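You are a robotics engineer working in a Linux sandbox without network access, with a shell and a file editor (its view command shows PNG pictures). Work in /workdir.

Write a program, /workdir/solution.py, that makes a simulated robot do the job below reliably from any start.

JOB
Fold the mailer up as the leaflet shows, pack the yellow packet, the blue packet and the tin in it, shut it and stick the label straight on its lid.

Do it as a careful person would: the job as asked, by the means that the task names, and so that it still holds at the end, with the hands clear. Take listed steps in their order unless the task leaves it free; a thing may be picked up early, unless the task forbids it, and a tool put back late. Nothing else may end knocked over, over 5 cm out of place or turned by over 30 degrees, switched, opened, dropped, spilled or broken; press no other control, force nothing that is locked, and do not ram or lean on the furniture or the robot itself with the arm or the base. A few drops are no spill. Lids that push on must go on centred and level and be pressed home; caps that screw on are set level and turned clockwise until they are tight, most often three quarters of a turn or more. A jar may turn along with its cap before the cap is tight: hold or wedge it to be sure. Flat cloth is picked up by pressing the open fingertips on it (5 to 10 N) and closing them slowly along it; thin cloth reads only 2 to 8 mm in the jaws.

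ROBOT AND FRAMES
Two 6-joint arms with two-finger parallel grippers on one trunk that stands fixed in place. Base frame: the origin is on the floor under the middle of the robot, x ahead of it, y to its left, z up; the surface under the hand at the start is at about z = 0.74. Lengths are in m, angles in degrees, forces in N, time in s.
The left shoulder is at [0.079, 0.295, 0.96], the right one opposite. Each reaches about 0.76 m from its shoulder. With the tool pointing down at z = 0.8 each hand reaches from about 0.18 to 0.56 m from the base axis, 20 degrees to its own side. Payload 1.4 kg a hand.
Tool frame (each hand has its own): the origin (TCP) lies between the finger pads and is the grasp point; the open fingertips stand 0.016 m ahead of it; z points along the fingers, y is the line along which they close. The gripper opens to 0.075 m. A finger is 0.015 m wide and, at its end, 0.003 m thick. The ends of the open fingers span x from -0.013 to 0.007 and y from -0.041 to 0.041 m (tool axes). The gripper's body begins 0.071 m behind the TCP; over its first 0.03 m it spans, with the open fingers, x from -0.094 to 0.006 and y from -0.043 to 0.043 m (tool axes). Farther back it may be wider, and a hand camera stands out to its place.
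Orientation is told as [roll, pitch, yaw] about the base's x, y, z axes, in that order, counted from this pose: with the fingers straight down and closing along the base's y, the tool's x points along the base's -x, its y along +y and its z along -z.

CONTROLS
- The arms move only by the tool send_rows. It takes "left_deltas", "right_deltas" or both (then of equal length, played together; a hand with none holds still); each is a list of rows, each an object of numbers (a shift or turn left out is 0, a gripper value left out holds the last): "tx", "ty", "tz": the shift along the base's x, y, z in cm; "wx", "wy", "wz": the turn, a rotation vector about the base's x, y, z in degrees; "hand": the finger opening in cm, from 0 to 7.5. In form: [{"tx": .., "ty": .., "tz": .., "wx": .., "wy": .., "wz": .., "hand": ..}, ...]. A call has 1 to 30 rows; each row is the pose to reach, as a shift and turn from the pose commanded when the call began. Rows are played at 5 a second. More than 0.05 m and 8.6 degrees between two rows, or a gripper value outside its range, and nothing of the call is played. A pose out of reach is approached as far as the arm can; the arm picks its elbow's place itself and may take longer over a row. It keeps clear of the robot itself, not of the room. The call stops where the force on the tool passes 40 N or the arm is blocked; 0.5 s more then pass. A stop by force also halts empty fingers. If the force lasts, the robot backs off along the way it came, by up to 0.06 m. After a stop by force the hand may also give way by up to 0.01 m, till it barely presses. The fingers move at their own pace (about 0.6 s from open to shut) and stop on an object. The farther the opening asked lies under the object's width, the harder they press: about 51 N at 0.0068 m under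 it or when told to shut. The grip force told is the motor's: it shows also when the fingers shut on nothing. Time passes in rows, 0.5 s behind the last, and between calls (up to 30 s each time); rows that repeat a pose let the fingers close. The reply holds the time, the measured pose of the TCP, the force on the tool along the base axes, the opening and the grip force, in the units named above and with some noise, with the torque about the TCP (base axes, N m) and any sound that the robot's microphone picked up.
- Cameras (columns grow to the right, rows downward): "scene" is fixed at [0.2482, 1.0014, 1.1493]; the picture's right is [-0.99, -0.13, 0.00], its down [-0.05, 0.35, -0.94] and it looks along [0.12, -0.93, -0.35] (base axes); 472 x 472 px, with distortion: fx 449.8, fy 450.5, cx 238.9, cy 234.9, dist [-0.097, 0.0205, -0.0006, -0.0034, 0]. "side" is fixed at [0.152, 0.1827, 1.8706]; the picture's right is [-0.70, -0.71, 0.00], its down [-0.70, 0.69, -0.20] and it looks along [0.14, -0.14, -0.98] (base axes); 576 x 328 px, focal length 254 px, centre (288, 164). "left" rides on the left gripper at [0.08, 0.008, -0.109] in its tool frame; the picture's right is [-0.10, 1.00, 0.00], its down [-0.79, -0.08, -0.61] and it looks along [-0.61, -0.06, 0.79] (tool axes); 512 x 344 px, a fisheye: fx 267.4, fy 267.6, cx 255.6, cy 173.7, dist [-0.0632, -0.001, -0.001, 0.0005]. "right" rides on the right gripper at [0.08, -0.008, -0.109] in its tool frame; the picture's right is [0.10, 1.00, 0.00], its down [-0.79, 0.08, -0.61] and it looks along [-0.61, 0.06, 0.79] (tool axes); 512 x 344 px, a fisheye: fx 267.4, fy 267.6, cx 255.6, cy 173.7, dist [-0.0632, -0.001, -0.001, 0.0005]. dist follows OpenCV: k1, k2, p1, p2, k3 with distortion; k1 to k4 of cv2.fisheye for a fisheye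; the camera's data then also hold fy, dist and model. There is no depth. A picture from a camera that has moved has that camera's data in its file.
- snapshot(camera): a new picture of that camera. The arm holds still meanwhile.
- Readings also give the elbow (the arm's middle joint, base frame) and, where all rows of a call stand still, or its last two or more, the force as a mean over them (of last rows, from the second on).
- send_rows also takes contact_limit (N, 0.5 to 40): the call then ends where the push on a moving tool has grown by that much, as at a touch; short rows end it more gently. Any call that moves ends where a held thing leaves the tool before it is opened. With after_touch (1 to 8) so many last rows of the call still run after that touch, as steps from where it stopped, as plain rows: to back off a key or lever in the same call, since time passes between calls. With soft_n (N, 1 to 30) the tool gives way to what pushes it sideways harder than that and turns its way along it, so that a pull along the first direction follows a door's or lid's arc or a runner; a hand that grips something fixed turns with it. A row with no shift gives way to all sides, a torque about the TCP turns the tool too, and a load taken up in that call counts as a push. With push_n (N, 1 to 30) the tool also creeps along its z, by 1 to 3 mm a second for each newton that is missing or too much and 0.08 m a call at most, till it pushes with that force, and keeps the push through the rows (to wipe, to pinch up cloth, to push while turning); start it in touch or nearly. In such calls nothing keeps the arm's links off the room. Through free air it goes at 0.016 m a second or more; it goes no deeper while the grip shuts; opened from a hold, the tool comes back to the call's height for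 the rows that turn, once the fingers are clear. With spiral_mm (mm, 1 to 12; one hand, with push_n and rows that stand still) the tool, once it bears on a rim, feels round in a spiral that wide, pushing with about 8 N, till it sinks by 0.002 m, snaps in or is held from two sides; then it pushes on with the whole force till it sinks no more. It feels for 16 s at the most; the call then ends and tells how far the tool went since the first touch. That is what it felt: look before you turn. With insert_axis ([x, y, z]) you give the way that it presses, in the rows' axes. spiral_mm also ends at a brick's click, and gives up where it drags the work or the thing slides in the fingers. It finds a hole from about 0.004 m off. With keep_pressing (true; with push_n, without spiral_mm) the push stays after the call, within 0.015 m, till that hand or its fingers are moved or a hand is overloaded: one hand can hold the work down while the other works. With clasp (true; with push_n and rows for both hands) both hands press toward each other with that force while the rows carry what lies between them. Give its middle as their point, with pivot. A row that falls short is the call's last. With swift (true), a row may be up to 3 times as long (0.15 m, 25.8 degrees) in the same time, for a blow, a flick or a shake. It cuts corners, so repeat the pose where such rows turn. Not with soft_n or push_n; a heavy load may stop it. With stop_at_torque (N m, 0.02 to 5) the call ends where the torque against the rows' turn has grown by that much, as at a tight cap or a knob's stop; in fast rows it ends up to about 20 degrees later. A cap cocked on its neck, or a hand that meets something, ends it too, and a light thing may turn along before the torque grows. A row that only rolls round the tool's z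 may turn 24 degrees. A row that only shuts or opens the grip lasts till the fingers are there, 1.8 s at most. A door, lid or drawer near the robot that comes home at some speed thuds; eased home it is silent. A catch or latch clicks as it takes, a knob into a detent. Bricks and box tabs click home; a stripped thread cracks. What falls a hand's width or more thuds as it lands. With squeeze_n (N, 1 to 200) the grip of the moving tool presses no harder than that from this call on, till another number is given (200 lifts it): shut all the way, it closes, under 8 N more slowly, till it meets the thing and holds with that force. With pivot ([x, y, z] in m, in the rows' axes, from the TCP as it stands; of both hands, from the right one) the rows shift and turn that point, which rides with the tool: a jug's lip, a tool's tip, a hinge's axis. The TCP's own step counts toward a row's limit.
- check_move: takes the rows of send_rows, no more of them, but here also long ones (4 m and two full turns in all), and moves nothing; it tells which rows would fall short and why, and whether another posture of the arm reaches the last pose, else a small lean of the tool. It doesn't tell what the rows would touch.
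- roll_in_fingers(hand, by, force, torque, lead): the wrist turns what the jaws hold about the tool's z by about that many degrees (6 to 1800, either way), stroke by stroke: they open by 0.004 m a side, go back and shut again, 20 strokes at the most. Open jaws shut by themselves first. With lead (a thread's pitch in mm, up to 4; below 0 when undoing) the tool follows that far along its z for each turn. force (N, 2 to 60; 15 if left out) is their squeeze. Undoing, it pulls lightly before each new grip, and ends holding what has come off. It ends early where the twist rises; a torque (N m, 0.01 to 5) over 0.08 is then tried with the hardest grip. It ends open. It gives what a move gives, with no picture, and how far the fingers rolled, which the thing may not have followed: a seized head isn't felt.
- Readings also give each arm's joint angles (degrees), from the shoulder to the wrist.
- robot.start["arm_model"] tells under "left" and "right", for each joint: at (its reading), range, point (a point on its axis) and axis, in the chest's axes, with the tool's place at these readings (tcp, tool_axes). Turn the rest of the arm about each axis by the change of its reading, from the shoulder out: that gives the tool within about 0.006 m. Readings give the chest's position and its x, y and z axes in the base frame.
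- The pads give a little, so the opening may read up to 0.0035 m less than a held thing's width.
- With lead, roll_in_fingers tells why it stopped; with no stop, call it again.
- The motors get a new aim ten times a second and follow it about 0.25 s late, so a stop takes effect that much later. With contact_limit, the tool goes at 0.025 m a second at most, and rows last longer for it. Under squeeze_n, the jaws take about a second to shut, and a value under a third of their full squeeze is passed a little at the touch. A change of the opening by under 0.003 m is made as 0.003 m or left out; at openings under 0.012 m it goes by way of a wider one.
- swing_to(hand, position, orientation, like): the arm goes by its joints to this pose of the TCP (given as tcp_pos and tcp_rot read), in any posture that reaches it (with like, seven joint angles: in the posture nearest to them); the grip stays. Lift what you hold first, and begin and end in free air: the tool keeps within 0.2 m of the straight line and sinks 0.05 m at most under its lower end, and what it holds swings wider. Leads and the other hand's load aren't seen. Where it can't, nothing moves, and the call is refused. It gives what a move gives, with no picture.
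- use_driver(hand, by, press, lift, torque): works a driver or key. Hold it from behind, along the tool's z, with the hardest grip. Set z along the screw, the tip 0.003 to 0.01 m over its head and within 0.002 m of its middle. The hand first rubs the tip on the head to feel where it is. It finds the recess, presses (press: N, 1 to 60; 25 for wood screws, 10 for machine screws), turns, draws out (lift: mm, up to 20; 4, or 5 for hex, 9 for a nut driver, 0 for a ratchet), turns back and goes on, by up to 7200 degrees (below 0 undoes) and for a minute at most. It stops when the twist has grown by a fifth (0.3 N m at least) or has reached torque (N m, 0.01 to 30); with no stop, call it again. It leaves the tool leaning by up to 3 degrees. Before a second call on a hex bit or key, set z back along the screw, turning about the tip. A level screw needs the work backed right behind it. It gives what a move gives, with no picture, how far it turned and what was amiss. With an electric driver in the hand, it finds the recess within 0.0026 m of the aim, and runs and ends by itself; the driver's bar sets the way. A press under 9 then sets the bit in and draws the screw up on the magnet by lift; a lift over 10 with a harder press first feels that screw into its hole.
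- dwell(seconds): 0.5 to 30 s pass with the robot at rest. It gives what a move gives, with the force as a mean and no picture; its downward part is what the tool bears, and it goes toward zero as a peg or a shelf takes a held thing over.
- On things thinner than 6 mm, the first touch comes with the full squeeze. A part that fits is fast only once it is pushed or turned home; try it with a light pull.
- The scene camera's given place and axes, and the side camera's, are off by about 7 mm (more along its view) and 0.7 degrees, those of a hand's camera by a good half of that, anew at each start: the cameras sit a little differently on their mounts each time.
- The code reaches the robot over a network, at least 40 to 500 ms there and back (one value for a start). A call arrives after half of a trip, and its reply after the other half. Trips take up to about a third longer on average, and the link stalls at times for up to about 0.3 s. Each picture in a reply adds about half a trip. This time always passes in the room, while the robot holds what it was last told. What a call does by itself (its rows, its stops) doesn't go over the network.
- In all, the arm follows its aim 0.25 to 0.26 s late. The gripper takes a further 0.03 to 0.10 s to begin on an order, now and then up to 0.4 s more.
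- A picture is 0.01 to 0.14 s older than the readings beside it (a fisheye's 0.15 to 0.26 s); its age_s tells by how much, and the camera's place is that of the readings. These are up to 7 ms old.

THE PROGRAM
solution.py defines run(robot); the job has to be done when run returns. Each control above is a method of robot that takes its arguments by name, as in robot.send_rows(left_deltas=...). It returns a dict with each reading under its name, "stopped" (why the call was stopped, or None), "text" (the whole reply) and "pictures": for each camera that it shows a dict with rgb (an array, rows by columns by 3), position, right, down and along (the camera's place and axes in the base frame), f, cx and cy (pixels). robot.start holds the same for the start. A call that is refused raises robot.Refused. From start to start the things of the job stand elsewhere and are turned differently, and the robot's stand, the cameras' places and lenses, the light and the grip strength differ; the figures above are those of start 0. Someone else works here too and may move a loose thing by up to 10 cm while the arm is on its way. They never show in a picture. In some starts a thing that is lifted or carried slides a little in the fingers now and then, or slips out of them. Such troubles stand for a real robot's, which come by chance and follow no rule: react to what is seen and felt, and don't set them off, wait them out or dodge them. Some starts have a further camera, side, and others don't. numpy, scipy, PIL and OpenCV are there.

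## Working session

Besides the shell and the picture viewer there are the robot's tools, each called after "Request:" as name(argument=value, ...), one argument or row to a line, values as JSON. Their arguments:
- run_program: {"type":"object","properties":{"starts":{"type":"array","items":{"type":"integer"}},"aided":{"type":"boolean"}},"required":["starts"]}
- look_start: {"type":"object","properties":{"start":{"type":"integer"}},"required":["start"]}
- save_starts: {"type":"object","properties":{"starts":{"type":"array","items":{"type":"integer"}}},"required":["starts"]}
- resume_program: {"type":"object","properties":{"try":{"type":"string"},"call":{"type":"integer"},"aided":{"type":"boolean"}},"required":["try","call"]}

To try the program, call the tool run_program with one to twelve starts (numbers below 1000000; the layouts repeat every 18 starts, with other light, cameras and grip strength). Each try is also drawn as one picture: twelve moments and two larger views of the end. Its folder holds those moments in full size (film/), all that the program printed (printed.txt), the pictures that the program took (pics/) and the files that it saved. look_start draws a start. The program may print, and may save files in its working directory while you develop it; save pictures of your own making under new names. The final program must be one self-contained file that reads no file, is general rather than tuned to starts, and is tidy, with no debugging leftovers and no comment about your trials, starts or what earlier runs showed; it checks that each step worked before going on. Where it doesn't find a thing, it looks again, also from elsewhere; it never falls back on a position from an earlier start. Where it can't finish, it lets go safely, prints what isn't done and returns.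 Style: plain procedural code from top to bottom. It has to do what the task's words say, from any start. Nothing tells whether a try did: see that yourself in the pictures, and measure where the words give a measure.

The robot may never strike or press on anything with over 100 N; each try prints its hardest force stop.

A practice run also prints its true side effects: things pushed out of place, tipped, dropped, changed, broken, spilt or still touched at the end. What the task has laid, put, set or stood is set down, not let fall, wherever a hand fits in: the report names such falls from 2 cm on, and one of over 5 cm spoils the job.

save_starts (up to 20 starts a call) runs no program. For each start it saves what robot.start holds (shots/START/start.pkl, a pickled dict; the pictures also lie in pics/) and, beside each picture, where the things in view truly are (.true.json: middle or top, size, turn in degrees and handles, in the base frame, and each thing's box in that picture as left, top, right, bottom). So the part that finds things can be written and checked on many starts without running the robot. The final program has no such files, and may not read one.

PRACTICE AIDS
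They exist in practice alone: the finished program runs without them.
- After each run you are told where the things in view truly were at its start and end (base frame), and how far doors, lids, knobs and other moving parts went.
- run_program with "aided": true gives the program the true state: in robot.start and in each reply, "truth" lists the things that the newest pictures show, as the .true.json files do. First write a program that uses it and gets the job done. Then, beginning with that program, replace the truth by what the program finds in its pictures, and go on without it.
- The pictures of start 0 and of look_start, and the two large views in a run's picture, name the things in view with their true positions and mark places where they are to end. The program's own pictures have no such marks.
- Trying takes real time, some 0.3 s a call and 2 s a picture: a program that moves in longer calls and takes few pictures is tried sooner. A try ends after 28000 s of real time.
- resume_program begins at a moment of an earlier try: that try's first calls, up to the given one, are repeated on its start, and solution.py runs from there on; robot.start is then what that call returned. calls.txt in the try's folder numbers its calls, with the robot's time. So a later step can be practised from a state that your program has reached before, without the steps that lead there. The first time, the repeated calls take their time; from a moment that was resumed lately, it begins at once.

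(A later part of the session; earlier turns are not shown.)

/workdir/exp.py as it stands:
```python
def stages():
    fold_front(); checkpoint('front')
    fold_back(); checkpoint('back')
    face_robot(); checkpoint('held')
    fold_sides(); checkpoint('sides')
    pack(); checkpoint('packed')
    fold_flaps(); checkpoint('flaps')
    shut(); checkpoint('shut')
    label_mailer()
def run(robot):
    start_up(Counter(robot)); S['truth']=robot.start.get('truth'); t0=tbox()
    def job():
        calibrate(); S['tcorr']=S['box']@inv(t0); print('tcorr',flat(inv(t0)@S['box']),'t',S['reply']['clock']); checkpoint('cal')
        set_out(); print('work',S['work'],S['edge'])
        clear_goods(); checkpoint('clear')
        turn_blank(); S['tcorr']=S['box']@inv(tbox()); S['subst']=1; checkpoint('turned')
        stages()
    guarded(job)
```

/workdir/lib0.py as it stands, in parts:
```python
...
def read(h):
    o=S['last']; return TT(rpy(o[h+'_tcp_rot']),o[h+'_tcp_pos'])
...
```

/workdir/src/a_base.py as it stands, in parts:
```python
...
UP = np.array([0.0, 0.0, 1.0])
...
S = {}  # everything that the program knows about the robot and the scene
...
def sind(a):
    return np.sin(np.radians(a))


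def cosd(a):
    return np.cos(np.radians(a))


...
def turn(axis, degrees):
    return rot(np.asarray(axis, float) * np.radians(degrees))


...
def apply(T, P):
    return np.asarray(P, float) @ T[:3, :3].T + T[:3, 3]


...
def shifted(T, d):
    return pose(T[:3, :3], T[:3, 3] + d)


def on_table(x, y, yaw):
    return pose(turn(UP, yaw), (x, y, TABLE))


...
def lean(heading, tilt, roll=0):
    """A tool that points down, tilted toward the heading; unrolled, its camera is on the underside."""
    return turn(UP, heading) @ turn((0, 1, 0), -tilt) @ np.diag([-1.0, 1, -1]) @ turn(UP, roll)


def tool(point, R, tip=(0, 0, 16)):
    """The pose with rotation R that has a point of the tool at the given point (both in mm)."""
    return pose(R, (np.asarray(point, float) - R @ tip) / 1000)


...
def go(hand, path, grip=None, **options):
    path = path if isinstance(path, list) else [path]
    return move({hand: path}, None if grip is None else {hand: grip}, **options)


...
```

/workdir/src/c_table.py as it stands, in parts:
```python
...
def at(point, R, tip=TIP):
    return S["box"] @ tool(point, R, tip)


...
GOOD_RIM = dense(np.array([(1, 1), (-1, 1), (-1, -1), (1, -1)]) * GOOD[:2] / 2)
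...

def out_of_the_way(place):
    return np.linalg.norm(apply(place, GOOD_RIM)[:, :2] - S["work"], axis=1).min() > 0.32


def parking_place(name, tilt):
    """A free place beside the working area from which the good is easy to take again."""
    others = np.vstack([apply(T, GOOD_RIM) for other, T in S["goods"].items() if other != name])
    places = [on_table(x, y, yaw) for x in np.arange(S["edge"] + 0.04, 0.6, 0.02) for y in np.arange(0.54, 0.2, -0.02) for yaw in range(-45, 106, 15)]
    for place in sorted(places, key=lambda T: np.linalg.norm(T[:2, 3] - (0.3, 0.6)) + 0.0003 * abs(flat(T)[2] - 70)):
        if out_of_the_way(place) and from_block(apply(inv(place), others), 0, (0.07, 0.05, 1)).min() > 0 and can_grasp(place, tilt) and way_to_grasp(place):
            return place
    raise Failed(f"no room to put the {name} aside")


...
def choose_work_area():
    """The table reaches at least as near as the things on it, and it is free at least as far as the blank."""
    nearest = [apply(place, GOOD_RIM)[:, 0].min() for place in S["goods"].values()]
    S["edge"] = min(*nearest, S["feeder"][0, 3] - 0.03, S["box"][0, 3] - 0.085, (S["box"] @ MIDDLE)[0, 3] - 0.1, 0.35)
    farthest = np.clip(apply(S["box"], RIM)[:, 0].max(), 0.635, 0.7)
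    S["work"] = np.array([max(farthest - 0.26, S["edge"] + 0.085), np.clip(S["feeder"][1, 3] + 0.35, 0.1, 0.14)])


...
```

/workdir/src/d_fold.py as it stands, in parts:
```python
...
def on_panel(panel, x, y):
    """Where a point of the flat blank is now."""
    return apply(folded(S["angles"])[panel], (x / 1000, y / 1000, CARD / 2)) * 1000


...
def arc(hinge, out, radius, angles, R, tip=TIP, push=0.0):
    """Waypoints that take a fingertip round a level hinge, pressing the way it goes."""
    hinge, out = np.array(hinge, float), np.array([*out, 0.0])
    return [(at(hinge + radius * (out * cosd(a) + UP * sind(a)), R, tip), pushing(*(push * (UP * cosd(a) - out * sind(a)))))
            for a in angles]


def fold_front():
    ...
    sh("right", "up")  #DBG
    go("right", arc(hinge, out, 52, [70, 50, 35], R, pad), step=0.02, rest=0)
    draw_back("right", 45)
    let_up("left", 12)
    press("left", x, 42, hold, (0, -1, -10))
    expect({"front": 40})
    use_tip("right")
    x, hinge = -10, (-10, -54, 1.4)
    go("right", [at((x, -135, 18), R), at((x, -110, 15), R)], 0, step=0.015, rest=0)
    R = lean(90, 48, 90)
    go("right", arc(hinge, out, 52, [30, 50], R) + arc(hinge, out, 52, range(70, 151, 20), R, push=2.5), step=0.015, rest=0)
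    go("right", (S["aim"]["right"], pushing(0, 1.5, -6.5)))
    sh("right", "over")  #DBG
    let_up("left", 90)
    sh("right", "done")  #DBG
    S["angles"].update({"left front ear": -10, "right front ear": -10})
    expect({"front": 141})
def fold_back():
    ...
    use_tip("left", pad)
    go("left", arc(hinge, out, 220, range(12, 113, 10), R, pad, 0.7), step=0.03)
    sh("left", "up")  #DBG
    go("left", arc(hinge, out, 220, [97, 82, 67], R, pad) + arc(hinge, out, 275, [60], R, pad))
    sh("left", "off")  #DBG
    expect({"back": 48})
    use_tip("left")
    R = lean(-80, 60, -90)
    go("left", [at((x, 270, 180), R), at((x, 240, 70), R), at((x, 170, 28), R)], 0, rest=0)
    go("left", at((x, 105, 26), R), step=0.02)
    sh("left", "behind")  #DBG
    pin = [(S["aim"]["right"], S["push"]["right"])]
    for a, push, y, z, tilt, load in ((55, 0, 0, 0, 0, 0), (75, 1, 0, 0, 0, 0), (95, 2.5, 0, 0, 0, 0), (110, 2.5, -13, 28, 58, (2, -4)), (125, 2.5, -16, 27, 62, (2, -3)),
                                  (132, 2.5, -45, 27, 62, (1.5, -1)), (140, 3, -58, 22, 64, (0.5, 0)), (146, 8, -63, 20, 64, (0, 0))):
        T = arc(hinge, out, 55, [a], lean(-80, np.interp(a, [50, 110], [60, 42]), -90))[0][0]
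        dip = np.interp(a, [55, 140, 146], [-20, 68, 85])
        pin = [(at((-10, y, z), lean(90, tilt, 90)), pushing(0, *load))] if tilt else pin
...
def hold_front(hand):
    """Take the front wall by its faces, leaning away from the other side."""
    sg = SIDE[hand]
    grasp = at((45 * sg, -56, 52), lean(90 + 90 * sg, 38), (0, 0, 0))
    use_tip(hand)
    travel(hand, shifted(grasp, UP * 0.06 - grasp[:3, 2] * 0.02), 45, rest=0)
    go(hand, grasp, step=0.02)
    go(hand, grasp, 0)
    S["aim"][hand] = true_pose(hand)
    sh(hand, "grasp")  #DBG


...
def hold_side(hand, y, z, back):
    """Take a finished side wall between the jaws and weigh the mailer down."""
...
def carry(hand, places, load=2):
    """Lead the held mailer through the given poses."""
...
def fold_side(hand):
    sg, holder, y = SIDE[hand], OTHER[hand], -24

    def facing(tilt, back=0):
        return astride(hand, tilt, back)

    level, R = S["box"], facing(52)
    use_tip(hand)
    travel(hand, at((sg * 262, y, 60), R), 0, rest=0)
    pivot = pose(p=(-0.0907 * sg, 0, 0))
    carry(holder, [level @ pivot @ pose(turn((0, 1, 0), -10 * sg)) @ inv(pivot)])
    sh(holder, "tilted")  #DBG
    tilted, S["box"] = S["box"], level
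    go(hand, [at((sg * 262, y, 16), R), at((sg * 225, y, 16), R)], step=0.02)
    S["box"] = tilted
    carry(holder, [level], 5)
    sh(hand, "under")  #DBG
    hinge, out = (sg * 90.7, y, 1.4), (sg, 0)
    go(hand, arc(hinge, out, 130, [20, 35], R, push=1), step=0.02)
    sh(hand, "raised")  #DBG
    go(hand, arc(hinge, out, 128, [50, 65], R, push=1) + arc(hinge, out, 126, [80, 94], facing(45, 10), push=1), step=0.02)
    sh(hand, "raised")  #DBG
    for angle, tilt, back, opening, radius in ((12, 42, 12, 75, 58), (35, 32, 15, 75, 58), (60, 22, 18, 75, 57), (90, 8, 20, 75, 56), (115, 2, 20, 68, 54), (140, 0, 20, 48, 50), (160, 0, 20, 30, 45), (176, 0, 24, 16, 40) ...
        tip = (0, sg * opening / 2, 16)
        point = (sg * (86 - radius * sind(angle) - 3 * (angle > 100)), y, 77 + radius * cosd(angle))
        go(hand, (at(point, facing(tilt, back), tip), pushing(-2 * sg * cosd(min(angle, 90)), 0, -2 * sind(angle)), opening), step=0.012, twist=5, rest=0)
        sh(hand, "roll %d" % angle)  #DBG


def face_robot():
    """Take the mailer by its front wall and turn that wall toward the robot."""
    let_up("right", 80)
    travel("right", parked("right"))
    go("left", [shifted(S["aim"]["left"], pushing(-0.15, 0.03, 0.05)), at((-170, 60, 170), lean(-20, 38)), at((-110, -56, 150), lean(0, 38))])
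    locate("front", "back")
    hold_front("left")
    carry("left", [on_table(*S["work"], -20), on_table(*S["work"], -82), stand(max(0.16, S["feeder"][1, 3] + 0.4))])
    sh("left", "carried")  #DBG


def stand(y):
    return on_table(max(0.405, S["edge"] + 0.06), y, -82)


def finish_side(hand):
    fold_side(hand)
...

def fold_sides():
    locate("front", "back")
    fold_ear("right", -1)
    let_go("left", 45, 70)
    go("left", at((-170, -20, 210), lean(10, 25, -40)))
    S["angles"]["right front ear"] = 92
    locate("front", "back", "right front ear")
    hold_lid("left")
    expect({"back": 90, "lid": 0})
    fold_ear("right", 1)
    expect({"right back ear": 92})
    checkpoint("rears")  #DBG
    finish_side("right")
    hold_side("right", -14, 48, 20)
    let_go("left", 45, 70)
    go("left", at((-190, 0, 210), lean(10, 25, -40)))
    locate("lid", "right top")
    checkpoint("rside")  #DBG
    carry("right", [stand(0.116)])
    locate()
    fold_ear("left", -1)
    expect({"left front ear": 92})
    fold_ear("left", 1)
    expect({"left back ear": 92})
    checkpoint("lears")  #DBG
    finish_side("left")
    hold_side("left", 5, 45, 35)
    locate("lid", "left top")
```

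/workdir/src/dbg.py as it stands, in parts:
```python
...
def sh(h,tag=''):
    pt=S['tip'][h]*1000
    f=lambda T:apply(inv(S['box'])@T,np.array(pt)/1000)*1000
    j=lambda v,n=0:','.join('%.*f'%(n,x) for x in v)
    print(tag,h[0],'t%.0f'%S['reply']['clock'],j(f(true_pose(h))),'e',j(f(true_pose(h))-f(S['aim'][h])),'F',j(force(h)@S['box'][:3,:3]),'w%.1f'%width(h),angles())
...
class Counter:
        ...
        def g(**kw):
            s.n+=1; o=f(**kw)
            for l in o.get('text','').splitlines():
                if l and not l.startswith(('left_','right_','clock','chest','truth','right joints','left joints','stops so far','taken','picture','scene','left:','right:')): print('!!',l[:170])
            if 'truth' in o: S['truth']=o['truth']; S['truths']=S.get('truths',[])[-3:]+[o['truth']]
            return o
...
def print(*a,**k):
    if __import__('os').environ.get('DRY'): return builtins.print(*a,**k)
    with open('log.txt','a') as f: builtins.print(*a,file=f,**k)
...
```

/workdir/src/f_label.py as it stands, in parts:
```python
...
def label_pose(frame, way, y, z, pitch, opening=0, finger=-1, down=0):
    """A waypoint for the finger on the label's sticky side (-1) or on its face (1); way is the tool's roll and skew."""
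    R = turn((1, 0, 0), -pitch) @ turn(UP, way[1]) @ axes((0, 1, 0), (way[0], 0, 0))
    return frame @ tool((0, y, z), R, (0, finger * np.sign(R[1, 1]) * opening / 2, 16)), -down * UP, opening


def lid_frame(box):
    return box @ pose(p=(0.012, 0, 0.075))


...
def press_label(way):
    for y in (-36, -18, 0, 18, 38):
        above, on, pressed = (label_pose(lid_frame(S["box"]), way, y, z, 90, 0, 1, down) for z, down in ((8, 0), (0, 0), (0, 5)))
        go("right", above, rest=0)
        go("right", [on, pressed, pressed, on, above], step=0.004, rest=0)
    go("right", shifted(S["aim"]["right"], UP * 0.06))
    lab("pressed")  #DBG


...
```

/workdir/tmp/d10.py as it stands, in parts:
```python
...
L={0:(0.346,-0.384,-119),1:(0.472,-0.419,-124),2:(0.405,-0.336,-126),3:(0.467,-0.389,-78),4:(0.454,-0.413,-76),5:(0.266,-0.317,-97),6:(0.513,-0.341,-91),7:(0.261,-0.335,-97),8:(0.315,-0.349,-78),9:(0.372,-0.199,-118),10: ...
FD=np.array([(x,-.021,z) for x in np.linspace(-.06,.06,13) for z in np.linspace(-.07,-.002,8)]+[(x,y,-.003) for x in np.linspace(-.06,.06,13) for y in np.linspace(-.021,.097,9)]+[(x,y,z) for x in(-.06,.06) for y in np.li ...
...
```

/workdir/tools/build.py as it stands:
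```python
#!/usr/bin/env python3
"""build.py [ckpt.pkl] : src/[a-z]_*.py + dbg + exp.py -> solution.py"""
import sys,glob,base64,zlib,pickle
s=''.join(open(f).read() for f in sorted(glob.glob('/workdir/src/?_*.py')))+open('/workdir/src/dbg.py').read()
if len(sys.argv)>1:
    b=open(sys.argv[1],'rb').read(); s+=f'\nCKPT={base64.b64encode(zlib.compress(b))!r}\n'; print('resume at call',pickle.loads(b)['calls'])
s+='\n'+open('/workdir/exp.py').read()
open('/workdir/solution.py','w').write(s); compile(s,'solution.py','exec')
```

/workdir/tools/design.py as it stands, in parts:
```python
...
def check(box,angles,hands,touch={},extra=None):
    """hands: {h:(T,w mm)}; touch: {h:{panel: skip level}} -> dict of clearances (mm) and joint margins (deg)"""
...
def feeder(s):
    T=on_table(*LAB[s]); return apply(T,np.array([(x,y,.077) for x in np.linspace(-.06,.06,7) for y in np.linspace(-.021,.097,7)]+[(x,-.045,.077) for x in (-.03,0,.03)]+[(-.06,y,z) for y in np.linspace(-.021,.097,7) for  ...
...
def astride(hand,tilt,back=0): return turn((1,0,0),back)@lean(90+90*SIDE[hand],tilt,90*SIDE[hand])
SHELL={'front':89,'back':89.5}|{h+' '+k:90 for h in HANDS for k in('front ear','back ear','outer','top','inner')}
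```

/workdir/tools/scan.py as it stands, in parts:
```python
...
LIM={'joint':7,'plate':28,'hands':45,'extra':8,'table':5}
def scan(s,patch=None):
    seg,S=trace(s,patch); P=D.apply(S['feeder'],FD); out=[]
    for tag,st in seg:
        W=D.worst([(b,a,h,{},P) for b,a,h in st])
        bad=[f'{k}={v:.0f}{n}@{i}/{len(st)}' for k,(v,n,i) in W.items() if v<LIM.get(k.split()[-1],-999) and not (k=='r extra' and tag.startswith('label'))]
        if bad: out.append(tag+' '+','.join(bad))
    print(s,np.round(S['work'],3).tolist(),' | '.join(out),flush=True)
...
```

```bash
cd /workdir && cat > tmp/q1.py <<'E'
import sys; sys.path.insert(0,'/workdir/tools'); sys.path.insert(0,'/workdir/tmp')
from design import *
import design as D
from d10 import L,FD
F={s:apply(shifted(on_table(*L[s]),UP*.075),FD) for s in (9,16,13,10)}
def c(box,hands,ex=None,ang={}): return check(box,ang,hands,{},ex)
for dy in (.36,.38,.40):
  for z in (30,38):
      r=[]
      for s in F:
        b=on_table(.405,max(.16,L[s][1]+dy),-82); T=b@tool((254,-24,z),astride('right',50)); o=c(b,{'right':(T,0)},F[s]); r.append('%.0f(j%.0f)'%(o['r extra'][0],o['r joint'][0]))
      print(dy,z,r)
print('left roll vs right hold')
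b=on_table(.42,.116,-88); y=-24; sg=-1
for hy,hz,back,tl in ((-14,48,20,0),(10,48,20,0),(10,55,0,0),(-14,58,20,0),(-14,48,35,0),(10,48,35,0),(0,58,-10,0),(-14,60,20,12),(-14,62,20,20)):
    H=b@tool((87.5,hy,hz),astride('right',tl,back)); r=[]
    for angle, tilt, bk, opening, radius in ((60, 22, 18, 75, 57), (90, 8, 20, 75, 56), (115, 2, 20, 68, 54), (140, 0, 20, 48, 50), (160, 0, 20, 30, 45), (176, 0, 24, 16, 40)):
        T=b@tool((sg * (86 - radius * sind(angle) - 3 * (angle > 100)), y, 77 + radius * cosd(angle)),astride('left',tilt,bk),(0, sg * opening / 2, 16))
        o=check(b,SHELL,{'left':(T,opening),'right':(H,9)},{'right':{'right '+k:3 for k in('outer','top','inner','front ear','back ear')}}); r.append('%.0f'%o['hands'][0])
    print(hy,hz,back,tl,r,'card',o['r card'],'j',o['r joint'],'plate %.0f'%o['r plate'][0])
E
python3 tmp/q1.py; grep -h -i "lean\|touch" runs/053_start5/printed.txt | head -3
```

```text
0.36 30 ['-11(j38)', '-12(j38)', '17(j38)', '26(j38)']
0.36 38 ['-12(j38)', '-12(j38)', '12(j38)', '32(j38)']
0.38 30 ['-9(j38)', '-12(j38)', '17(j38)', '26(j38)']
0.38 38 ['-10(j38)', '-12(j38)', '12(j38)', '32(j38)']
0.4 30 ['4(j39)', '-12(j38)', '17(j38)', '26(j38)']
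0.4 38 ['3(j39)', '-12(j38)', '12(j38)', '32(j38)']
left roll vs right hold
-14 48 20 0 ['64', '43', '18', '18', '27', '34'] card (np.float64(5.116546522305159), 'lid') j (np.float64(48.80515401266658), 'far') plate 119
10 48 20 0 ['62', '46', '23', '23', '32', '41'] card (np.float64(-19.00385905751784), 'tuck') j (np.float64(41.536046483016044), 'far') plate 143
10 55 0 0 ['77', '59', '46', '54', '66', '79'] card (np.float64(-20.98660591302233), 'tuck') j (np.float64(-18.946873264505506), 'q4') plate 188
-14 58 20 0 ['68', '41', '18', '19', '29', '35'] card (np.float64(4.977829917798255), 'right wing') j (np.float64(47.356704737311034), 'q4') plate 119
-14 48 35 0 ['72', '53', '31', '32', '40', '40'] card (np.float64(11.911533477442243), 'front') j (np.float64(63.088760733727554), 'q5') plate 97
10 48 35 0 ['71', '48', '24', '24', '33', '36'] card (np.float64(8.350573961568509), 'right wing') j (np.float64(61.36681963646725), 'far') plate 121
0 58 -10 0 ['77', '59', '47', '54', '67', '82'] card (np.float64(-17.690219789593066), 'right wing') j (np.float64(-30.824869011809305), 'q4') plate 202
-14 60 20 12 ['99', '76', '60', '63', '72', '78'] card (np.float64(3.5584382231084404), 'right wing') j (np.float64(60.89090753978816), 'far') plate 120
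-14 62 20 20 ['108', '87', '73', '79', '93', '106'] card (np.float64(2.639724679536934), 'right wing') j (np.float64(67.55615800898863), 'far') plate 121
```

```bash
cd /workdir && cat > tmp/q1.py <<'E'
import sys; sys.path.insert(0,'/workdir/tools'); sys.path.insert(0,'/workdir/tmp')
from design import *
import design as D
from d10 import L,FD
F={s:apply(shifted(on_table(*L[s]),UP*.075),FD) for s in (9,16,13,10)}
def c(box,hands,ex=None,ang={}): return check(box,ang,hands,{},ex)
for z in (22,34):
 for tilt in (50,44):
  for back in (-20,-10,0,10,20):
      r=[]
      for s in F:
        b=on_table(.405,max(.16,L[s][1]+.4),-82); T=b@tool((254,-24,z),astride('right',tilt,back)); o=c(b,{'right':(T,0)},F[s]); r.append('%.0f(j%.0f)'%(o['r extra'][0],o['r joint'][0]))
      print(z,tilt,back,r)
E
python3 tmp/q1.py
```

```text
22 50 -20 ['10(j29)', '-10(j24)', '21(j23)', '51(j23)']
22 50 -10 ['11(j37)', '-11(j38)', '21(j38)', '36(j38)']
22 50 0 ['5(j39)', '-12(j38)', '21(j38)', '19(j38)']
22 50 10 ['3(j40)', '-13(j39)', '18(j38)', '7(j38)']
22 50 20 ['1(j41)', '-12(j39)', '13(j39)', '6(j39)']
22 44 -20 ['10(j26)', '-7(j23)', '21(j22)', '62(j22)']
22 44 -10 ['7(j43)', '-10(j39)', '21(j38)', '46(j38)']
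22 44 0 ['4(j45)', '-9(j44)', '17(j44)', '32(j44)']
22 44 10 ['2(j46)', '-12(j45)', '16(j45)', '19(j45)']
22 44 20 ['-1(j48)', '-10(j46)', '11(j46)', '7(j46)']
34 50 -20 ['5(j27)', '-10(j23)', '17(j22)', '60(j22)']
34 50 -10 ['4(j37)', '-13(j38)', '19(j38)', '43(j38)']
34 50 0 ['4(j39)', '-14(j38)', '14(j38)', '29(j38)']
34 50 10 ['-2(j40)', '-12(j39)', '16(j38)', '13(j38)']
34 50 20 ['-2(j41)', '-9(j39)', '13(j39)', '-0(j39)']
34 44 -20 ['12(j24)', '-8(j21)', '26(j21)', '66(j21)']
34 44 -10 ['11(j41)', '-9(j37)', '23(j37)', '52(j37)']
34 44 0 ['4(j45)', '-7(j44)', '20(j44)', '37(j44)']
34 44 10 ['4(j46)', '-5(j45)', '18(j45)', '23(j45)']
34 44 20 ['2(j48)', '-2(j46)', '10(j46)', '11(j46)']
```

```bash
cd /workdir && python3 - <<'E'
p='src/d_fold.py'; s=open(p).read()
s=s.replace('''    grasp = at((45 * sg, -56, 52), lean(90 + 90 * sg, 38), (0, 0, 0))''','''    grasp = at((42 * sg, on_panel("front", 0, -106)[1], 52), lean(90 + 90 * sg, 28), (0, 0, 0))''')
s=s.replace('''at((-170, 60, 170), lean(-20, 38)), at((-110, -56, 150), lean(0, 38))])''','''at((-150, 60, 175), lean(-20, 30)), at((-95, -56, 150), lean(0, 28))])''')
s=s.replace('''    carry("left", [on_table(*S["work"], -20), on_table(*S["work"], -82), stand(max(0.16, S["feeder"][1, 3] + 0.4))])''','''    x, y = S["work"]
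    carry("left", [on_table(x + 0.006, y - 0.02, -22), on_table(max(x, 0.405), y, -52), first_stand()])''')
s=s.replace('''def stand(y):
    return on_table(max(0.405, S["edge"] + 0.06), y, -82)


''','')
s=s.replace('''carry("right", [stand(0.116)])''','''carry("right", [on_table(0.42, 0.116, -88)])''')
s=s.replace('''hold_side("right", -14, 48, 20)''','''hold_side("right", -14, 48, 35)''')
s=s.replace('''at((sg * 262, y, 60), R), 0, rest=0)''','''at((sg * 256, y, 60), R), 0, rest=0)''')
s=s.replace('''turn((0, 1, 0), -10 * sg)''','''turn((0, 1, 0), -11 * sg)''')
s=s.replace('''[at((sg * 262, y, 16), R), at((sg * 225, y, 16), R)]''','''[at((sg * 256, y, 24), R), at((sg * 223, y, 24), R)]''')
s=s.replace('''facing(52)''','''facing(50)''')
s=s.replace('''[at((x, 270, 180), R), at((x, 240, 70), R), at((x, 170, 28), R)]''','''[at((x, 265, 180), lean(-80, 46, -90)), at((x, 232, 70), R), at((x, 170, 28), R)]''')
open(p,'w').write(s)
p='src/c_table.py'; s=open(p).read()
s=s.replace('''def out_of_the_way(place):
    return np.linalg.norm(apply(place, GOOD_RIM)[:, :2] - S["work"], axis=1).min() > 0.32
''','''def first_stand():
    """Where the mailer's right side is folded, with room for the hand between its flap and the feeder."""
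    return on_table(0.41, max(0.16, S["feeder"][1, 3] + 0.423), -82)


def out_of_the_way(place):
    rim = apply(place, GOOD_RIM)[:, :2]
    return all(np.linalg.norm(rim - middle, axis=1).min() > far for middle, far in ((S["work"], 0.3), (first_stand()[:2, 3], 0.265)))
''')
s=s.replace('np.clip(S["feeder"][1, 3] + 0.35, 0.1, 0.14)','np.clip(S["feeder"][1, 3] + 0.37, 0.1, 0.16)')
open(p,'w').write(s)
p='src/f_label.py'; s=open(p).read()
s=s.replace('''    go("right", shifted(S["aim"]["right"], UP * 0.06))
''','''    go("right", label_pose(lid_frame(S["box"]), way, 0, 50, 70)[0])
''')
open(p,'w').write(s)
E
python3 tools/build.py; (python3 tools/scan.py 5 9 16 3 > tmp/s1.txt 2>&1 & python3 tmp/p1.py > tmp/s2.txt 2>&1; wait); cat tmp/s1.txt tmp/s2.txt | cut -c1-900
```

```text
5 [0.383, 0.1] fold_front:up hands=30@4/5 | fold_front:over hands=42@0/23 | fold_front:done hands=39@1/4 | fold_back:over hands=36@4/8 | fold_side:roll 115 hands=31@0/1 | fold_side:roll 140 hands=32@0/1 | fold_side:roll 160 hands=40@0/1 | fold_side:roll 176 hands=40@0/1 | seat_tabs:levered hands=40@0/11 | fold_wing:wing l joint=-3q4@13/37 | fold_wing:winged l joint=6q4@10/11 | shut_lid:over l joint=6q4@0/21
9 [0.405, 0.16] fold_front:up hands=30@4/5 | fold_front:over r extra=6@13/23,hands=42@0/23 | fold_front:done hands=39@1/4 | fold_back:behind l joint=7q4@3/14 | fold_back:over hands=36@4/8 | hold_lid:lid l joint=-1q4@37/47 | fold_side:under r extra=6@1/6 | fold_side:roll 115 r joint=-5far@0/1 | fold_side:roll 140 r joint=-3far@0/1 | fold_side:roll 160 r joint=6far@0/1 | fold_ear:ear l joint=3q4@9/46 | fold_side:roll 115 hands=31@0/1 | fold_side:roll 140 hands=32@0/1 | fold_side:roll 160 hands=40@0/1 | fold_side:roll 176 hands=40@0/1 | seat_tabs:levered hands=40@0/11 | fold_wing:wing l joint=-3q4@13/37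 | fold_wing:winged l joint=6q4@10/11 | shut_lid:over l joint=6q4@0/21 | label:pressed r joint=3far@25/33
16 [0.375, 0.136] fold_front:up hands=30@4/5 | fold_front:over r extra=5@13/23,hands=42@0/23 | fold_front:done hands=39@1/4 | fold_back:over hands=36@4/8 | fold_back:done r extra=6@9/11 | hold_front:grasp r extra=8@0/52 | face_robot:carried l plate=26@3/13 | hold_lid:lid l joint=5q4@36/46 | fold_side:under r extra=2@1/6 | fold_side:roll 115 hands=31@0/1 | fold_side:roll 140 hands=32@0/1 | fold_side:roll 160 hands=40@0/1 | fold_side:roll 176 hands=40@0/1 | seat_tabs:levered hands=40@0/11 | fold_wing:wing l joint=-3q4@13/37 | fold_wing:winged l joint=6q4@10/11 | shut_lid:over l joint=6q4@0/21
3 [0.44, 0.1] fold_front:up hands=30@4/5 | fold_front:over hands=42@0/23 | fold_front:done hands=39@1/4 | fold_back:over hands=36@4/8 | fold_side:roll 115 hands=31@0/1 | fold_side:roll 140 hands=32@0/1 | fold_side:roll 160 hands=40@0/1 | fold_side:roll 176 hands=40@0/1 | seat_tabs:levered hands=40@0/11 | fold_wing:wing l joint=-3q4@13/37 | fold_wing:winged l joint=6q4@10/11 | shut_lid:over l joint=6q4@0/21
0 work [0.375 0.1  ] edge 0.056  t18>0.30,0.54,75 t18>0.38,0.54,75 t10>0.46,0.54,75 | 17:5 feeder 112 0.3s
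1 work [0.378 0.1  ] edge 0.043  t18>0.33,0.54,75 t18>0.41,0.54,75 t18>0.49,0.54,75 | 23:69 15:5 feeder 132 0.3s
2 work [0.44 0.1 ] edge 0.096  t18>0.39,0.54,75 t18>0.47,0.54,75 t18>0.53,0.48,75 | 30:65 14:5 feeder 3 0.3s
3 work [0.44 0.1 ] edge 0.000  t18>0.39,0.54,75 HOOK t18>0.47,0.54,75 HOOK t34>0.55,0.54,75 | 21:-39 9:-5 4:5 feeder 56 0.3s
4 work [0.4 0.1] edge 0.072  t18>0.31,0.54,75 t30>0.39,0.54,75 t18>0.47,0.54,75 | 31:5 feeder 36 0.3s
5 work [0.383 0.1  ] edge 0.036  t18>0.30,0.54,75 t18>0.38,0.54,75 | 6:5 feeder 123 0.1s
6 work [0.44 0.1 ] edge 0.073  t18>0.36,0.54,75 t18>0.44,0.54,75 t18>0.52,0.54,75 | 30:5 feeder 0 0.2s
7 work [0.375 0.1  ] edge 0.027  t18>0.27,0.54,15 t18>0.39,0.54,105 | 21:-34 10:5 feeder 127 0.2s
8 work [0.44 0.1 ] edge 0.035  t18>0.33,0.54,75 HOOK t22>0.41,0.54,75 t26>0.49,0.54,75 | 21:5 feeder 98 0.2s
9 work [0.405 0.16 ] edge 0.010  t18>0.35,0.54,45 FAILED no room to put the 1 aside 0.1s
10 work [0.375 0.1  ] edge 0.033  t18>0.29,0.54,75 t18>0.37,0.54,75 t18>0.45,0.54,75 | 16:-35 10:5 feeder 28 0.3s
11 work [0.435 0.1  ] edge 0.050  t18>0.39,0.54,75 HOOK t30>0.47,0.54,75 HOOK t34>0.55,0.54,75 | 21:5 feeder 19 0.2s
12 work [0.375 0.1  ] edge 0.039  t18>0.33,0.54,75 t22>0.41,0.54,75 | 19:30 7:5 feeder 151 0.2s
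13 work [0.44 0.1 ] edge 0.037  t18>0.33,0.54,60 t18>0.41,0.52,60 t34>0.49,0.50,60 | 16:5 feeder 113 0.3s
14 work [0.44 0.1 ] edge 0.000  t18>0.39,0.54,75 t22>0.47,0.54,75 HOOK t18>0.53,0.48,75 | 18:-38 9:-4 4:5 feeder 16 0.2s
15 work [0.44 0.1 ] edge 0.031  t18>0.32,0.54,75 t18>0.40,0.54,75 t18>0.48,0.54,75 | 23:-72 18:5 feeder 31 0.3s
16 work [0.375 0.136] edge 0.056  t18>0.30,0.54,15 t18>0.42,0.54,75 t18>0.50,0.54,75 | 15:5 feeder 59 0.2s
17 work [0.433 0.1  ] edge 0.041  HOOK t22>0.56,0.48,60 | 19:5 feeder 75 0.2s
```

```bash
cd /workdir && python3 - <<'E'
p='src/d_fold.py'; s=open(p).read()
s=s.replace('first_stand()])','on_table(0.41, 0.16, -82)])')
s=s.replace('''at((sg * 256, y, 60), R), 0, rest=0)''','''at((sg * 256, y, 72), R), 0, rest=0)''')
s=s.replace('''turn((0, 1, 0), -11 * sg)''','''turn((0, 1, 0), -20 * sg)''')
s=s.replace('''[at((sg * 256, y, 24), R), at((sg * 223, y, 24), R)]''','''[at((sg * 235, y, 66), R), at((sg * 205, y, 66), R)]''')
s=s.replace('''    go(hand, arc(hinge, out, 130, [20, 35], R, push=1), step=0.02)
    sh(hand, "raised")  #DBG
''','')
s=s.replace('arc(hinge, out, 128, [50, 65], R, push=1)','arc(hinge, out, 128, [35, 50, 65], R, push=1)')
s=s.replace('[at((x, -135, 18), R), at((x, -110, 15), R)]','[at((x, -130, 24), R), at((x, -106, 20), R)]')
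s=s.replace('''    hold_side("left", 5, 45, 35)
''','''    hold_side("left", 5, 45, 35)
    carry("left", [on_table(*PACKING)])
''')
s=s.replace('def fold_sides():','PACKING = (0.41, 0.09, -82)\n\n\ndef fold_sides():')
open(p,'w').write(s)
p='src/c_table.py'; s=open(p).read()
a=s.index('def first_stand'); b=s.index('def parking_place')
s=s[:a]+'''def out_of_the_way(place):
    rim = apply(place, GOOD_RIM)[:, :2]
    return min(np.linalg.norm(rim - middle, axis=1).min() for middle in (S["work"], (0.41, 0.14))) > 0.3


'''+s[b:]
open(p,'w').write(s)
E
python3 tools/build.py; python3 tmp/p1.py | grep -i "fail\|^9\|^16"; cat > tmp/q2.py <<'E'
import sys; sys.path.insert(0,'/workdir/tools')
import scan,design as D,numpy as np
for P in eval(sys.argv[1]):
    def patch(g):
        def st():
            S=g['S']; S['box']=g['on_table'](*P); S['angles']=dict(D.SHELL)
            S['aim']['left']=g['at']((-87.5,5,45),g['astride']('left',0,35)); S['aim']['right']=g['shifted'](g['backed'](g['at']((87.5,-14,48),g['astride']('right',0,35)),60),(0,-.08,0))
            g['pack'](); g['fold_flaps'](); g['shut']()
        g['stages']=st
    scan.LIM.update(joint=11,plate=35,hands=50); print(P,end=' '); scan.scan(16,patch)
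E
(python3 tmp/q2.py "[(.41,.116,-82),(.41,.09,-82),(.41,.06,-82),(.41,.03,-82)]" > tmp/s1.txt & python3 tmp/q2.py "[(.41,.09,-74),(.41,.06,-74),(.41,.03,-74),(.39,.06,-82)]" > tmp/s2.txt; wait); cat tmp/s1.txt tmp/s2.txt; python3 tools/scan.py 9 16
```

```text
9 work [0.405 0.16 ] edge 0.010  t18>0.35,0.54,75 t18>0.59,0.46,0 | 23:65 14:5 feeder 17 0.3s
16 work [0.375 0.136] edge 0.056  t18>0.30,0.54,15 t18>0.42,0.54,75 t18>0.50,0.54,75 | 15:5 feeder 59 0.2s
(0.41, 0.116, -82) 16 [0.375, 0.136] fold_wing:wing l joint=10q4@14/37
(0.41, 0.09, -82) 16 [0.375, 0.136] 
(0.41, 0.06, -82) 16 [0.375, 0.136] 
(0.41, 0.03, -82) 16 [0.375, 0.136] hold_wing:round l joint=9q6@37/38 | hold_wing:gripped l joint=8q6@5/6 | hold_wing:lid l joint=8q6@0/1 | fold_tuck:tuck 15 6.0 l joint=8q6@4/33 | fold_tuck:tuck 35 6.0 l joint=8q6@0/1 | fold_tuck:tuck 55 6.0 l joint=8q6@0/1 | fold_tuck:tuck 75 6.0 l joint=8q6@0/1 | fold_tuck:tuck 95 6.0 l joint=8q6@0/1 | fold_tuck:tuck 117 6.0 l joint=8q6@0/1 | fold_tuck:tuck 140 6.0 l joint=8q6@0/1 | fold_tuck:tucked l joint=8q6@0/8,r joint=7q4@7/8 | fold_wing:wing l joint=8q6@0/19,r joint=10q4@4/19 | fold_wing:winged l joint=8q6@0/10 | fold_flaps:front l joint=8q6@0/14 | fold_wing:wing l joint=8q6@0/37
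(0.41, 0.09, -74) 16 [0.375, 0.136] fold_tuck:tuck 15 6.0 r joint=-27q4@29/35 | fold_tuck:tucked r joint=-3q4@7/8 | fold_wing:wing r joint=-26q4@4/19
(0.41, 0.06, -74) 16 [0.375, 0.136] hold_wing:round l joint=5q6@37/38 | hold_wing:gripped l joint=3q6@5/6 | hold_wing:lid l joint=3q6@0/1 | fold_tuck:tuck 15 6.0 l joint=3q6@4/36,r joint=-26q4@30/36 | fold_tuck:tuck 35 6.0 l joint=3q6@0/1 | fold_tuck:tuck 55 6.0 l joint=3q6@0/1 | fold_tuck:tuck 75 6.0 l joint=3q6@0/1 | fold_tuck:tuck 95 6.0 l joint=3q6@0/1 | fold_tuck:tuck 117 6.0 l joint=3q6@0/1 | fold_tuck:tuck 140 6.0 l joint=3q6@0/1 | fold_tuck:tucked l joint=3q6@0/8,r joint=-7q4@7/8 | fold_wing:wing l joint=3q6@0/19,r joint=-25q4@4/19 | fold_wing:winged l joint=3q6@0/10,r joint=6q4@9/10 | fold_flaps:front l joint=3q6@0/16,r joint=10q4@0/16 | fold_wing:wing l joint=3q6@0/37
(0.41, 0.03, -74) 16 [0.375, 0.136] hold_wing:round l joint=-2q6@39/40 | hold_wing:gripped l joint=-4q6@5/6 | hold_wing:lid l joint=-4q6@0/1 | fold_tuck:tuck 15 6.0 l joint=-4q6@3/37,r joint=-25q4@31/37 | fold_tuck:tuck 35 6.0 l joint=-4q6@0/1 | fold_tuck:tuck 55 6.0 l joint=-4q6@0/1 | fold_tuck:tuck 75 6.0 l joint=-4q6@0/1 | fold_tuck:tuck 95 6.0 l joint=-4q6@0/1 | fold_tuck:tuck 117 6.0 l joint=-4q6@0/1 | fold_tuck:tuck 140 6.0 l joint=-4q6@0/1 | fold_tuck:tucked l joint=-4q6@0/8,r joint=-11q4@7/8 | fold_wing:wing l joint=-4q6@0/19,r joint=-25q4@4/19 | fold_wing:winged l joint=-4q6@0/10,r joint=-1q4@9/10 | fold_flaps:front l joint=-4q6@0/17,r joint=4q4@0/17,r extra=4@14/17 | fold_wing:wing l joint=-4q6@0/37,r extra=4@0/37 | fold_wing:winged r extra=4@0/10 | shut_lid:over r extra=4@0/21
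(0.39, 0.06, -82) 16 [0.375, 0.136] pick_good:picked l plate=32@4/39
9 [0.405, 0.16] fold_front:up hands=30@4/5 | fold_front:over hands=42@0/23 | fold_front:done hands=39@1/4 | fold_back:behind l joint=7q4@3/14 | fold_back:over hands=36@4/8 | fold_side:tilted r extra=3@10/18 | fold_side:roll 115 hands=31@0/1 | fold_side:roll 140 hands=32@0/1 | fold_side:roll 160 hands=40@0/1 | fold_side:roll 176 hands=40@0/1 | seat_tabs:levered hands=40@0/11 | label:pressed r joint=4far@25/33
16 [0.375, 0.136] fold_front:up hands=30@4/5 | fold_front:over hands=42@0/23 | fold_front:done hands=39@1/4 | fold_back:over hands=36@4/8 | fold_back:done r extra=6@9/11 | hold_front:grasp r extra=8@0/52 | face_robot:carried l plate=26@3/10 | fold_side:tilted r extra=8@12/18 | fold_side:roll 115 hands=31@0/1 | fold_side:roll 140 hands=32@0/1 | fold_side:roll 160 hands=40@0/1 | fold_side:roll 176 hands=40@0/1 | seat_tabs:levered hands=40@0/11
```

```bash
cd /workdir && sed -i 's/PACKING = (0.41, 0.09, -82)/PACKING = (0.41, 0.085, -84)/; s/at((sg \* 256, y, 72), R)/at((sg * 256, y, 85), R)/' src/d_fold.py && python3 tools/build.py && python3 tools/scan.py 9
```

```text
9 [0.405, 0.16] fold_front:up hands=30@4/5 | fold_front:over hands=42@0/23 | fold_front:done hands=39@1/4 | fold_back:behind l joint=7q4@3/14 | fold_back:over hands=36@4/8 | fold_side:roll 115 hands=31@0/1 | fold_side:roll 140 hands=32@0/1 | fold_side:roll 160 hands=40@0/1 | fold_side:roll 176 hands=40@0/1 | seat_tabs:levered hands=40@0/11 | label:pressed r joint=4far@30/33
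```

Request:
run_program(
  starts=[100,101,102,103,104,105,106,107,108,109,110,117],
  aided=true,
)

```text
start 100: the program ran to its end; ended at 344 s after 209 calls; force stops 0; side effects: none; picture: runs/062_start100/film.png
truly, at the start (base frame, m): mailer middle [0.318, 0.043, 0.741], turned -89.0 degrees; packet middle [0.545, 0.334, 0.748], turned -162.0 degrees; mailer inside top [0.322, 0.043, 0.743], turned -89.0 degrees; packet middle [0.43, 0.455, 0.748], turned -149.0 degrees; tin middle [0.568, 0.236, 0.748], turned 177.0 degrees; label middle [0.268, -0.288, 0.815], turned -102.0 degrees; mailer right front ear middle [0.23, -0.07, 0.741], turned to -0.0 degrees (shut 90.0, open 0.0); mailer front wall middle [0.228, 0.041, 0.741], turned to -0.0 degrees (shut 90.0, open 0.0); mailer right outer wall middle [0.32, -0.085, 0.741], turned to -0.0 degrees (shut 90.0, open 0.0); mailer left inner wall middle [0.315, 0.249, 0.741], turned to 0.0 degrees (shut 90.0, open 0.0); mailer right wall top middle [0.32, -0.125, 0.741], turned to 0.0 degrees (shut 90.0, open 0.0); mailer left wall top middle [0.315, 0.21, 0.741], turned to 0.0 degrees (shut 90.0, open 0.0); mailer left outer wall middle [0.316, 0.17, 0.741], turned to -0.0 degrees (shut 90.0, open 0.0); mailer right back ear middle [0.409, -0.067, 0.741], turned to 0.0 degrees (shut 90.0, open 0.0); mailer back wall middle [0.408, 0.044, 0.741], turned to -0.0 degrees (shut 90.0, open 0.0); mailer right inner wall middle [0.321, -0.164, 0.741], turned to 0.0 degrees (shut 90.0, open 0.0)
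truly, at the end (base frame, m): mailer middle [0.315, 0.052, 0.742], turned -54.0 degrees; packet middle [0.378, 0.526, 0.748], turned -105.0 degrees; mailer inside top [0.318, 0.054, 0.743], turned -54.0 degrees; packet middle [0.301, 0.526, 0.748], turned -106.0 degrees; tin middle [0.458, 0.525, 0.748], turned -105.0 degrees; label middle [0.268, -0.288, 0.815], turned -102.0 degrees; mailer left back ear middle [0.323, 0.194, 0.742], turned to 0.2 degrees (shut 90.0, open 0.0); mailer right front ear middle [0.308, -0.091, 0.742], turned to -0.0 degrees (shut 90.0, open 0.0); mailer left lid wing middle [0.398, 0.242, 0.742], turned to 0.0 degrees (shut 90.0, open 0.0); mailer right outer wall middle [0.389, -0.052, 0.742], turned to 0.0 degrees (shut 90.0, open 0.0); mailer right wall top middle [0.413, -0.084, 0.742], turned to 0.0 degrees (shut 90.0, open 0.0); mailer right inner wall middle [0.435, -0.116, 0.742], turned to 0.0 degrees (shut 90.0, open 0.0); mailer left outer wall middle [0.241, 0.155, 0.741], turned to -0.0 degrees (shut 90.0, open 0.0); mailer left wall top middle [0.218, 0.188, 0.741], turned to 0.0 degrees (shut 90.0, open 0.0); mailer back wall middle [0.389, 0.104, 0.742], turned to -0.0 degrees (shut 90.0, open 0.0); mailer lid middle [0.461, 0.156, 0.741], turned to 0.0 degrees (shut 90.0, open 0.0)
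truly, parts that move: mailer right front ear turns from 90 (shut) to 0 (open) degrees: -0 at the start, -0 to 0.1 on the way, -0 at the end; mailer front wall turns from 90 (shut) to 0 (open) degrees: -0 at the start, -0 to -0 on the way, 0 at the end; mailer right outer wall turns from 90 (shut) to 0 (open) degrees: -0 at the start, -0 to -0 on the way, 0 at the end; mailer left inner wall turns from 90 (shut) to 0 (open) degrees: 0 at the start, 0 to 0 on the way, 0 at the end; mailer right wall top turns from 90 (shut) to 0 (open) degrees: 0 at the start, 0 to 0 on the way, 0 at the end; mailer left wall top turns from 90 (shut) to 0 (open) degrees: 0 at the start, 0 to 0 on the way, 0 at the end; mailer left outer wall turns from 90 (shut) to 0 (open) degrees: -0 at the start, -0 to -0 on the way, -0 at the end; mailer right back ear turns from 90 (shut) to 0 (open) degrees: 0 at the start, 0 to 0.1 on the way, 0.1 at the end
FAILED Failed('the blank could not be turned') t 343.2

start 101: the program ran to its end; ended at 581 s after 249 calls; force stops 1, the hardest at 48 N; side effects: refill lid is still touched; refill left dust is still touched; refill right inner is still touched; picture: runs/062_start101/film.png
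truly, at the start (base frame, m): mailer middle [0.533, -0.013, 0.741], turned 61.0 degrees; packet middle [0.494, 0.351, 0.748], turned 68.0 degrees; mailer inside top [0.53, -0.011, 0.743], turned 61.0 degrees; packet middle [0.715, 0.333, 0.748], turned 73.0 degrees; tin middle [0.676, 0.488, 0.748], turned 86.0 degrees; label middle [0.467, -0.322, 0.815], turned -115.0 degrees; mailer left lid wing middle [0.325, -0.019, 0.741], turned to 0.0 degrees (shut 90.0, open 0.0); mailer left back ear middle [0.401, -0.067, 0.741], turned to 0.0 degrees (shut 90.0, open 0.0); mailer left wall top middle [0.452, -0.159, 0.741], turned to 0.0 degrees (shut 90.0, open 0.0); mailer left outer wall middle [0.471, -0.124, 0.741], turned to -0.0 degrees (shut 90.0, open 0.0); mailer left inner wall middle [0.433, -0.193, 0.741], turned to 0.0 degrees (shut 90.0, open 0.0); mailer lid middle [0.377, 0.075, 0.741], turned to -0.0 degrees (shut 90.0, open 0.0); mailer back wall middle [0.454, 0.031, 0.741], turned to -0.0 degrees (shut 90.0, open 0.0); mailer tuck flap middle [0.302, 0.116, 0.741], turned to -0.0 degrees (shut 90.0, open 0.0); mailer left front ear middle [0.557, -0.153, 0.741], turned to -0.0 degrees (shut 90.0, open 0.0); mailer right lid wing middle [0.429, 0.167, 0.741], turned to 0.0 degrees (shut 90.0, open 0.0)
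truly, at the end (base frame, m): mailer middle [0.428, 0.175, 0.742], turned -77.0 degrees; packet middle [0.388, 0.533, 0.748], turned 75.0 degrees; mailer inside top [0.432, 0.176, 0.743], turned -77.0 degrees; packet middle [0.526, 0.471, 0.748], turned 74.0 degrees; tin middle [0.468, 0.531, 0.748], turned 75.0 degrees; label middle [0.467, -0.322, 0.815], turned -115.0 degrees; mailer right inner wall middle [0.446, 0.095, 0.856], turned to -6.0 degrees (shut 90.0, open 0.0); mailer right wall top middle [0.448, 0.088, 0.818], turned to 15.6 degrees (shut 90.0, open 0.0); mailer right lid wing middle [0.501, 0.082, 0.866], turned to 0.7 degrees (shut 90.0, open 0.0); mailer left lid wing middle [0.455, 0.29, 0.867], turned to -2.2 degrees (shut 90.0, open 0.0); mailer right outer wall middle [0.448, 0.087, 0.778], turned to 90.4 degrees (shut 90.0, open 0.0); mailer tuck flap middle [0.474, 0.185, 0.952], turned to -1.3 degrees (shut 90.0, open 0.0); mailer right back ear middle [0.476, 0.096, 0.776], turned to 90.0 degrees (shut 90.0, open 0.0); mailer lid middle [0.478, 0.186, 0.867], turned to 3.0 degrees (shut 90.0, open 0.0); mailer right front ear middle [0.41, 0.082, 0.781], turned to 91.2 degrees (shut 90.0, open 0.0); mailer back wall middle [0.48, 0.187, 0.778], turned to 90.1 degrees (shut 90.0, open 0.0)
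truly, parts that move: mailer left lid wing turns from 90 (shut) to 0 (open) degrees: 0 at the start, -2.2 to 0.2 on the way, -2.2 at the end; mailer left back ear turns from 90 (shut) to 0 (open) degrees: 0 at the start, -6.9 to 0 on the way, -1 at the end; mailer left wall top turns from 90 (shut) to 0 (open) degrees: 0 at the start, 0 to 0 on the way, -0 at the end; mailer left outer wall turns from 90 (shut) to 0 (open) degrees: -0 at the start, -0.4 to 0.1 on the way, 0.1 at the end; mailer left inner wall turns from 90 (shut) to 0 (open) degrees: 0 at the start, 0 to 0 on the way, -0 at the end; mailer lid turns from 90 (shut) to 0 (open) degrees: -0 at the start, -0 to 10.1 on the way, 3 at the end; mailer back wall turns from 90 (shut) to 0 (open) degrees: -0 at the start, -0 to 139.6 on the way, 90.1 at the end; mailer tuck flap turns from 90 (shut) to 0 (open) degrees: -0 at the start, -1.3 to 3.9 on the way, -1.3 at the end
FAILED Failed("the right wall's tabs did not go home") t 580.8

start 102: the program ran to its end; ended at 312 s after 200 calls; force stops 4, the hardest at 40 N; side effects: none; picture: runs/062_start102/film.png
truly, at the start (base frame, m): mailer middle [0.479, 0.087, 0.741], turned 94.0 degrees; packet middle [0.342, 0.298, 0.748], turned 53.0 degrees; mailer inside top [0.475, 0.087, 0.743], turned 94.0 degrees; packet middle [0.608, 0.451, 0.748], turned -10.0 degrees; tin middle [0.614, 0.371, 0.748], turned -1.0 degrees; label middle [0.418, -0.37, 0.815], turned -119.0 degrees; mailer left lid wing middle [0.308, -0.031, 0.741], turned to 0.0 degrees (shut 90.0, open 0.0); mailer lid middle [0.3, 0.075, 0.741], turned to -0.0 degrees (shut 90.0, open 0.0); mailer tuck flap middle [0.215, 0.07, 0.741], turned to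 -0.0 degrees (shut 90.0, open 0.0); mailer left back ear middle [0.398, -0.03, 0.741], turned to 0.0 degrees (shut 90.0, open 0.0); mailer back wall middle [0.389, 0.081, 0.741], turned to -0.0 degrees (shut 90.0, open 0.0); mailer right lid wing middle [0.294, 0.182, 0.741], turned to 0.0 degrees (shut 90.0, open 0.0); mailer left outer wall middle [0.488, -0.04, 0.741], turned to -0.0 degrees (shut 90.0, open 0.0); mailer left wall top middle [0.49, -0.08, 0.741], turned to 0.0 degrees (shut 90.0, open 0.0); mailer right back ear middle [0.383, 0.193, 0.741], turned to 0.0 degrees (shut 90.0, open 0.0); mailer left inner wall middle [0.493, -0.119, 0.741], turned to 0.0 degrees (shut 90.0, open 0.0)
truly, at the end (base frame, m): mailer middle [0.396, 0.075, 0.742], turned 81.0 degrees; packet middle [0.329, 0.534, 0.748], turned 74.0 degrees; mailer inside top [0.392, 0.075, 0.743], turned 81.0 degrees; packet middle [0.608, 0.451, 0.748], turned -10.0 degrees; tin middle [0.407, 0.529, 0.748], turned 74.0 degrees; label middle [0.418, -0.37, 0.815], turned -119.0 degrees; mailer front wall middle [0.485, 0.06, 0.742], turned to -0.0 degrees (shut 90.0, open 0.0); mailer right back ear middle [0.326, 0.199, 0.742], turned to 0.0 degrees (shut 90.0, open 0.0); mailer right wall top middle [0.423, 0.24, 0.742], turned to 0.0 degrees (shut 90.0, open 0.0); mailer right outer wall middle [0.416, 0.2, 0.742], turned to -0.0 degrees (shut 90.0, open 0.0); mailer right inner wall middle [0.429, 0.278, 0.742], turned to 0.0 degrees (shut 90.0, open 0.0); mailer left front ear middle [0.466, -0.05, 0.742], turned to 0.1 degrees (shut 90.0, open 0.0); mailer right front ear middle [0.502, 0.17, 0.742], turned to 0.0 degrees (shut 90.0, open 0.0); mailer right lid wing middle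 [0.237, 0.208, 0.741], turned to 0.1 degrees (shut 90.0, open 0.0); mailer back wall middle [0.307, 0.089, 0.742], turned to 0.0 degrees (shut 90.0, open 0.0); mailer left outer wall middle [0.376, -0.051, 0.742], turned to -0.0 degrees (shut 90.0, open 0.0)
truly, parts that move: mailer left lid wing turns from 90 (shut) to 0 (open) degrees: 0 at the start, 0 to 0 on the way, 0 at the end; mailer lid turns from 90 (shut) to 0 (open) degrees: -0 at the start, -0 to -0 on the way, -0 at the end; mailer tuck flap turns from 90 (shut) to 0 (open) degrees: -0 at the start, -0 to -0 on the way, -0 at the end; mailer left back ear turns from 90 (shut) to 0 (open) degrees: 0 at the start, 0 to 0 on the way, 0 at the end; mailer back wall turns from 90 (shut) to 0 (open) degrees: -0 at the start, -0 to -0 on the way, 0 at the end; mailer right lid wing turns from 90 (shut) to 0 (open) degrees: 0 at the start, 0 to 0.1 on the way, 0.1 at the end; mailer left outer wall turns from 90 (shut) to 0 (open) degrees: -0 at the start, -0 to -0 on the way, -0 at the end; mailer left wall top turns from 90 (shut) to 0 (open) degrees: 0 at the start, 0 to 0.1 on the way, 0.1 at the end
FAILED Failed('the blank could not be turned') t 311.7

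start 103: the program ran to its end; ended at 340 s after 218 calls; force stops 9, the hardest at 40 N; side effects: none; picture: runs/062_start103/film.png
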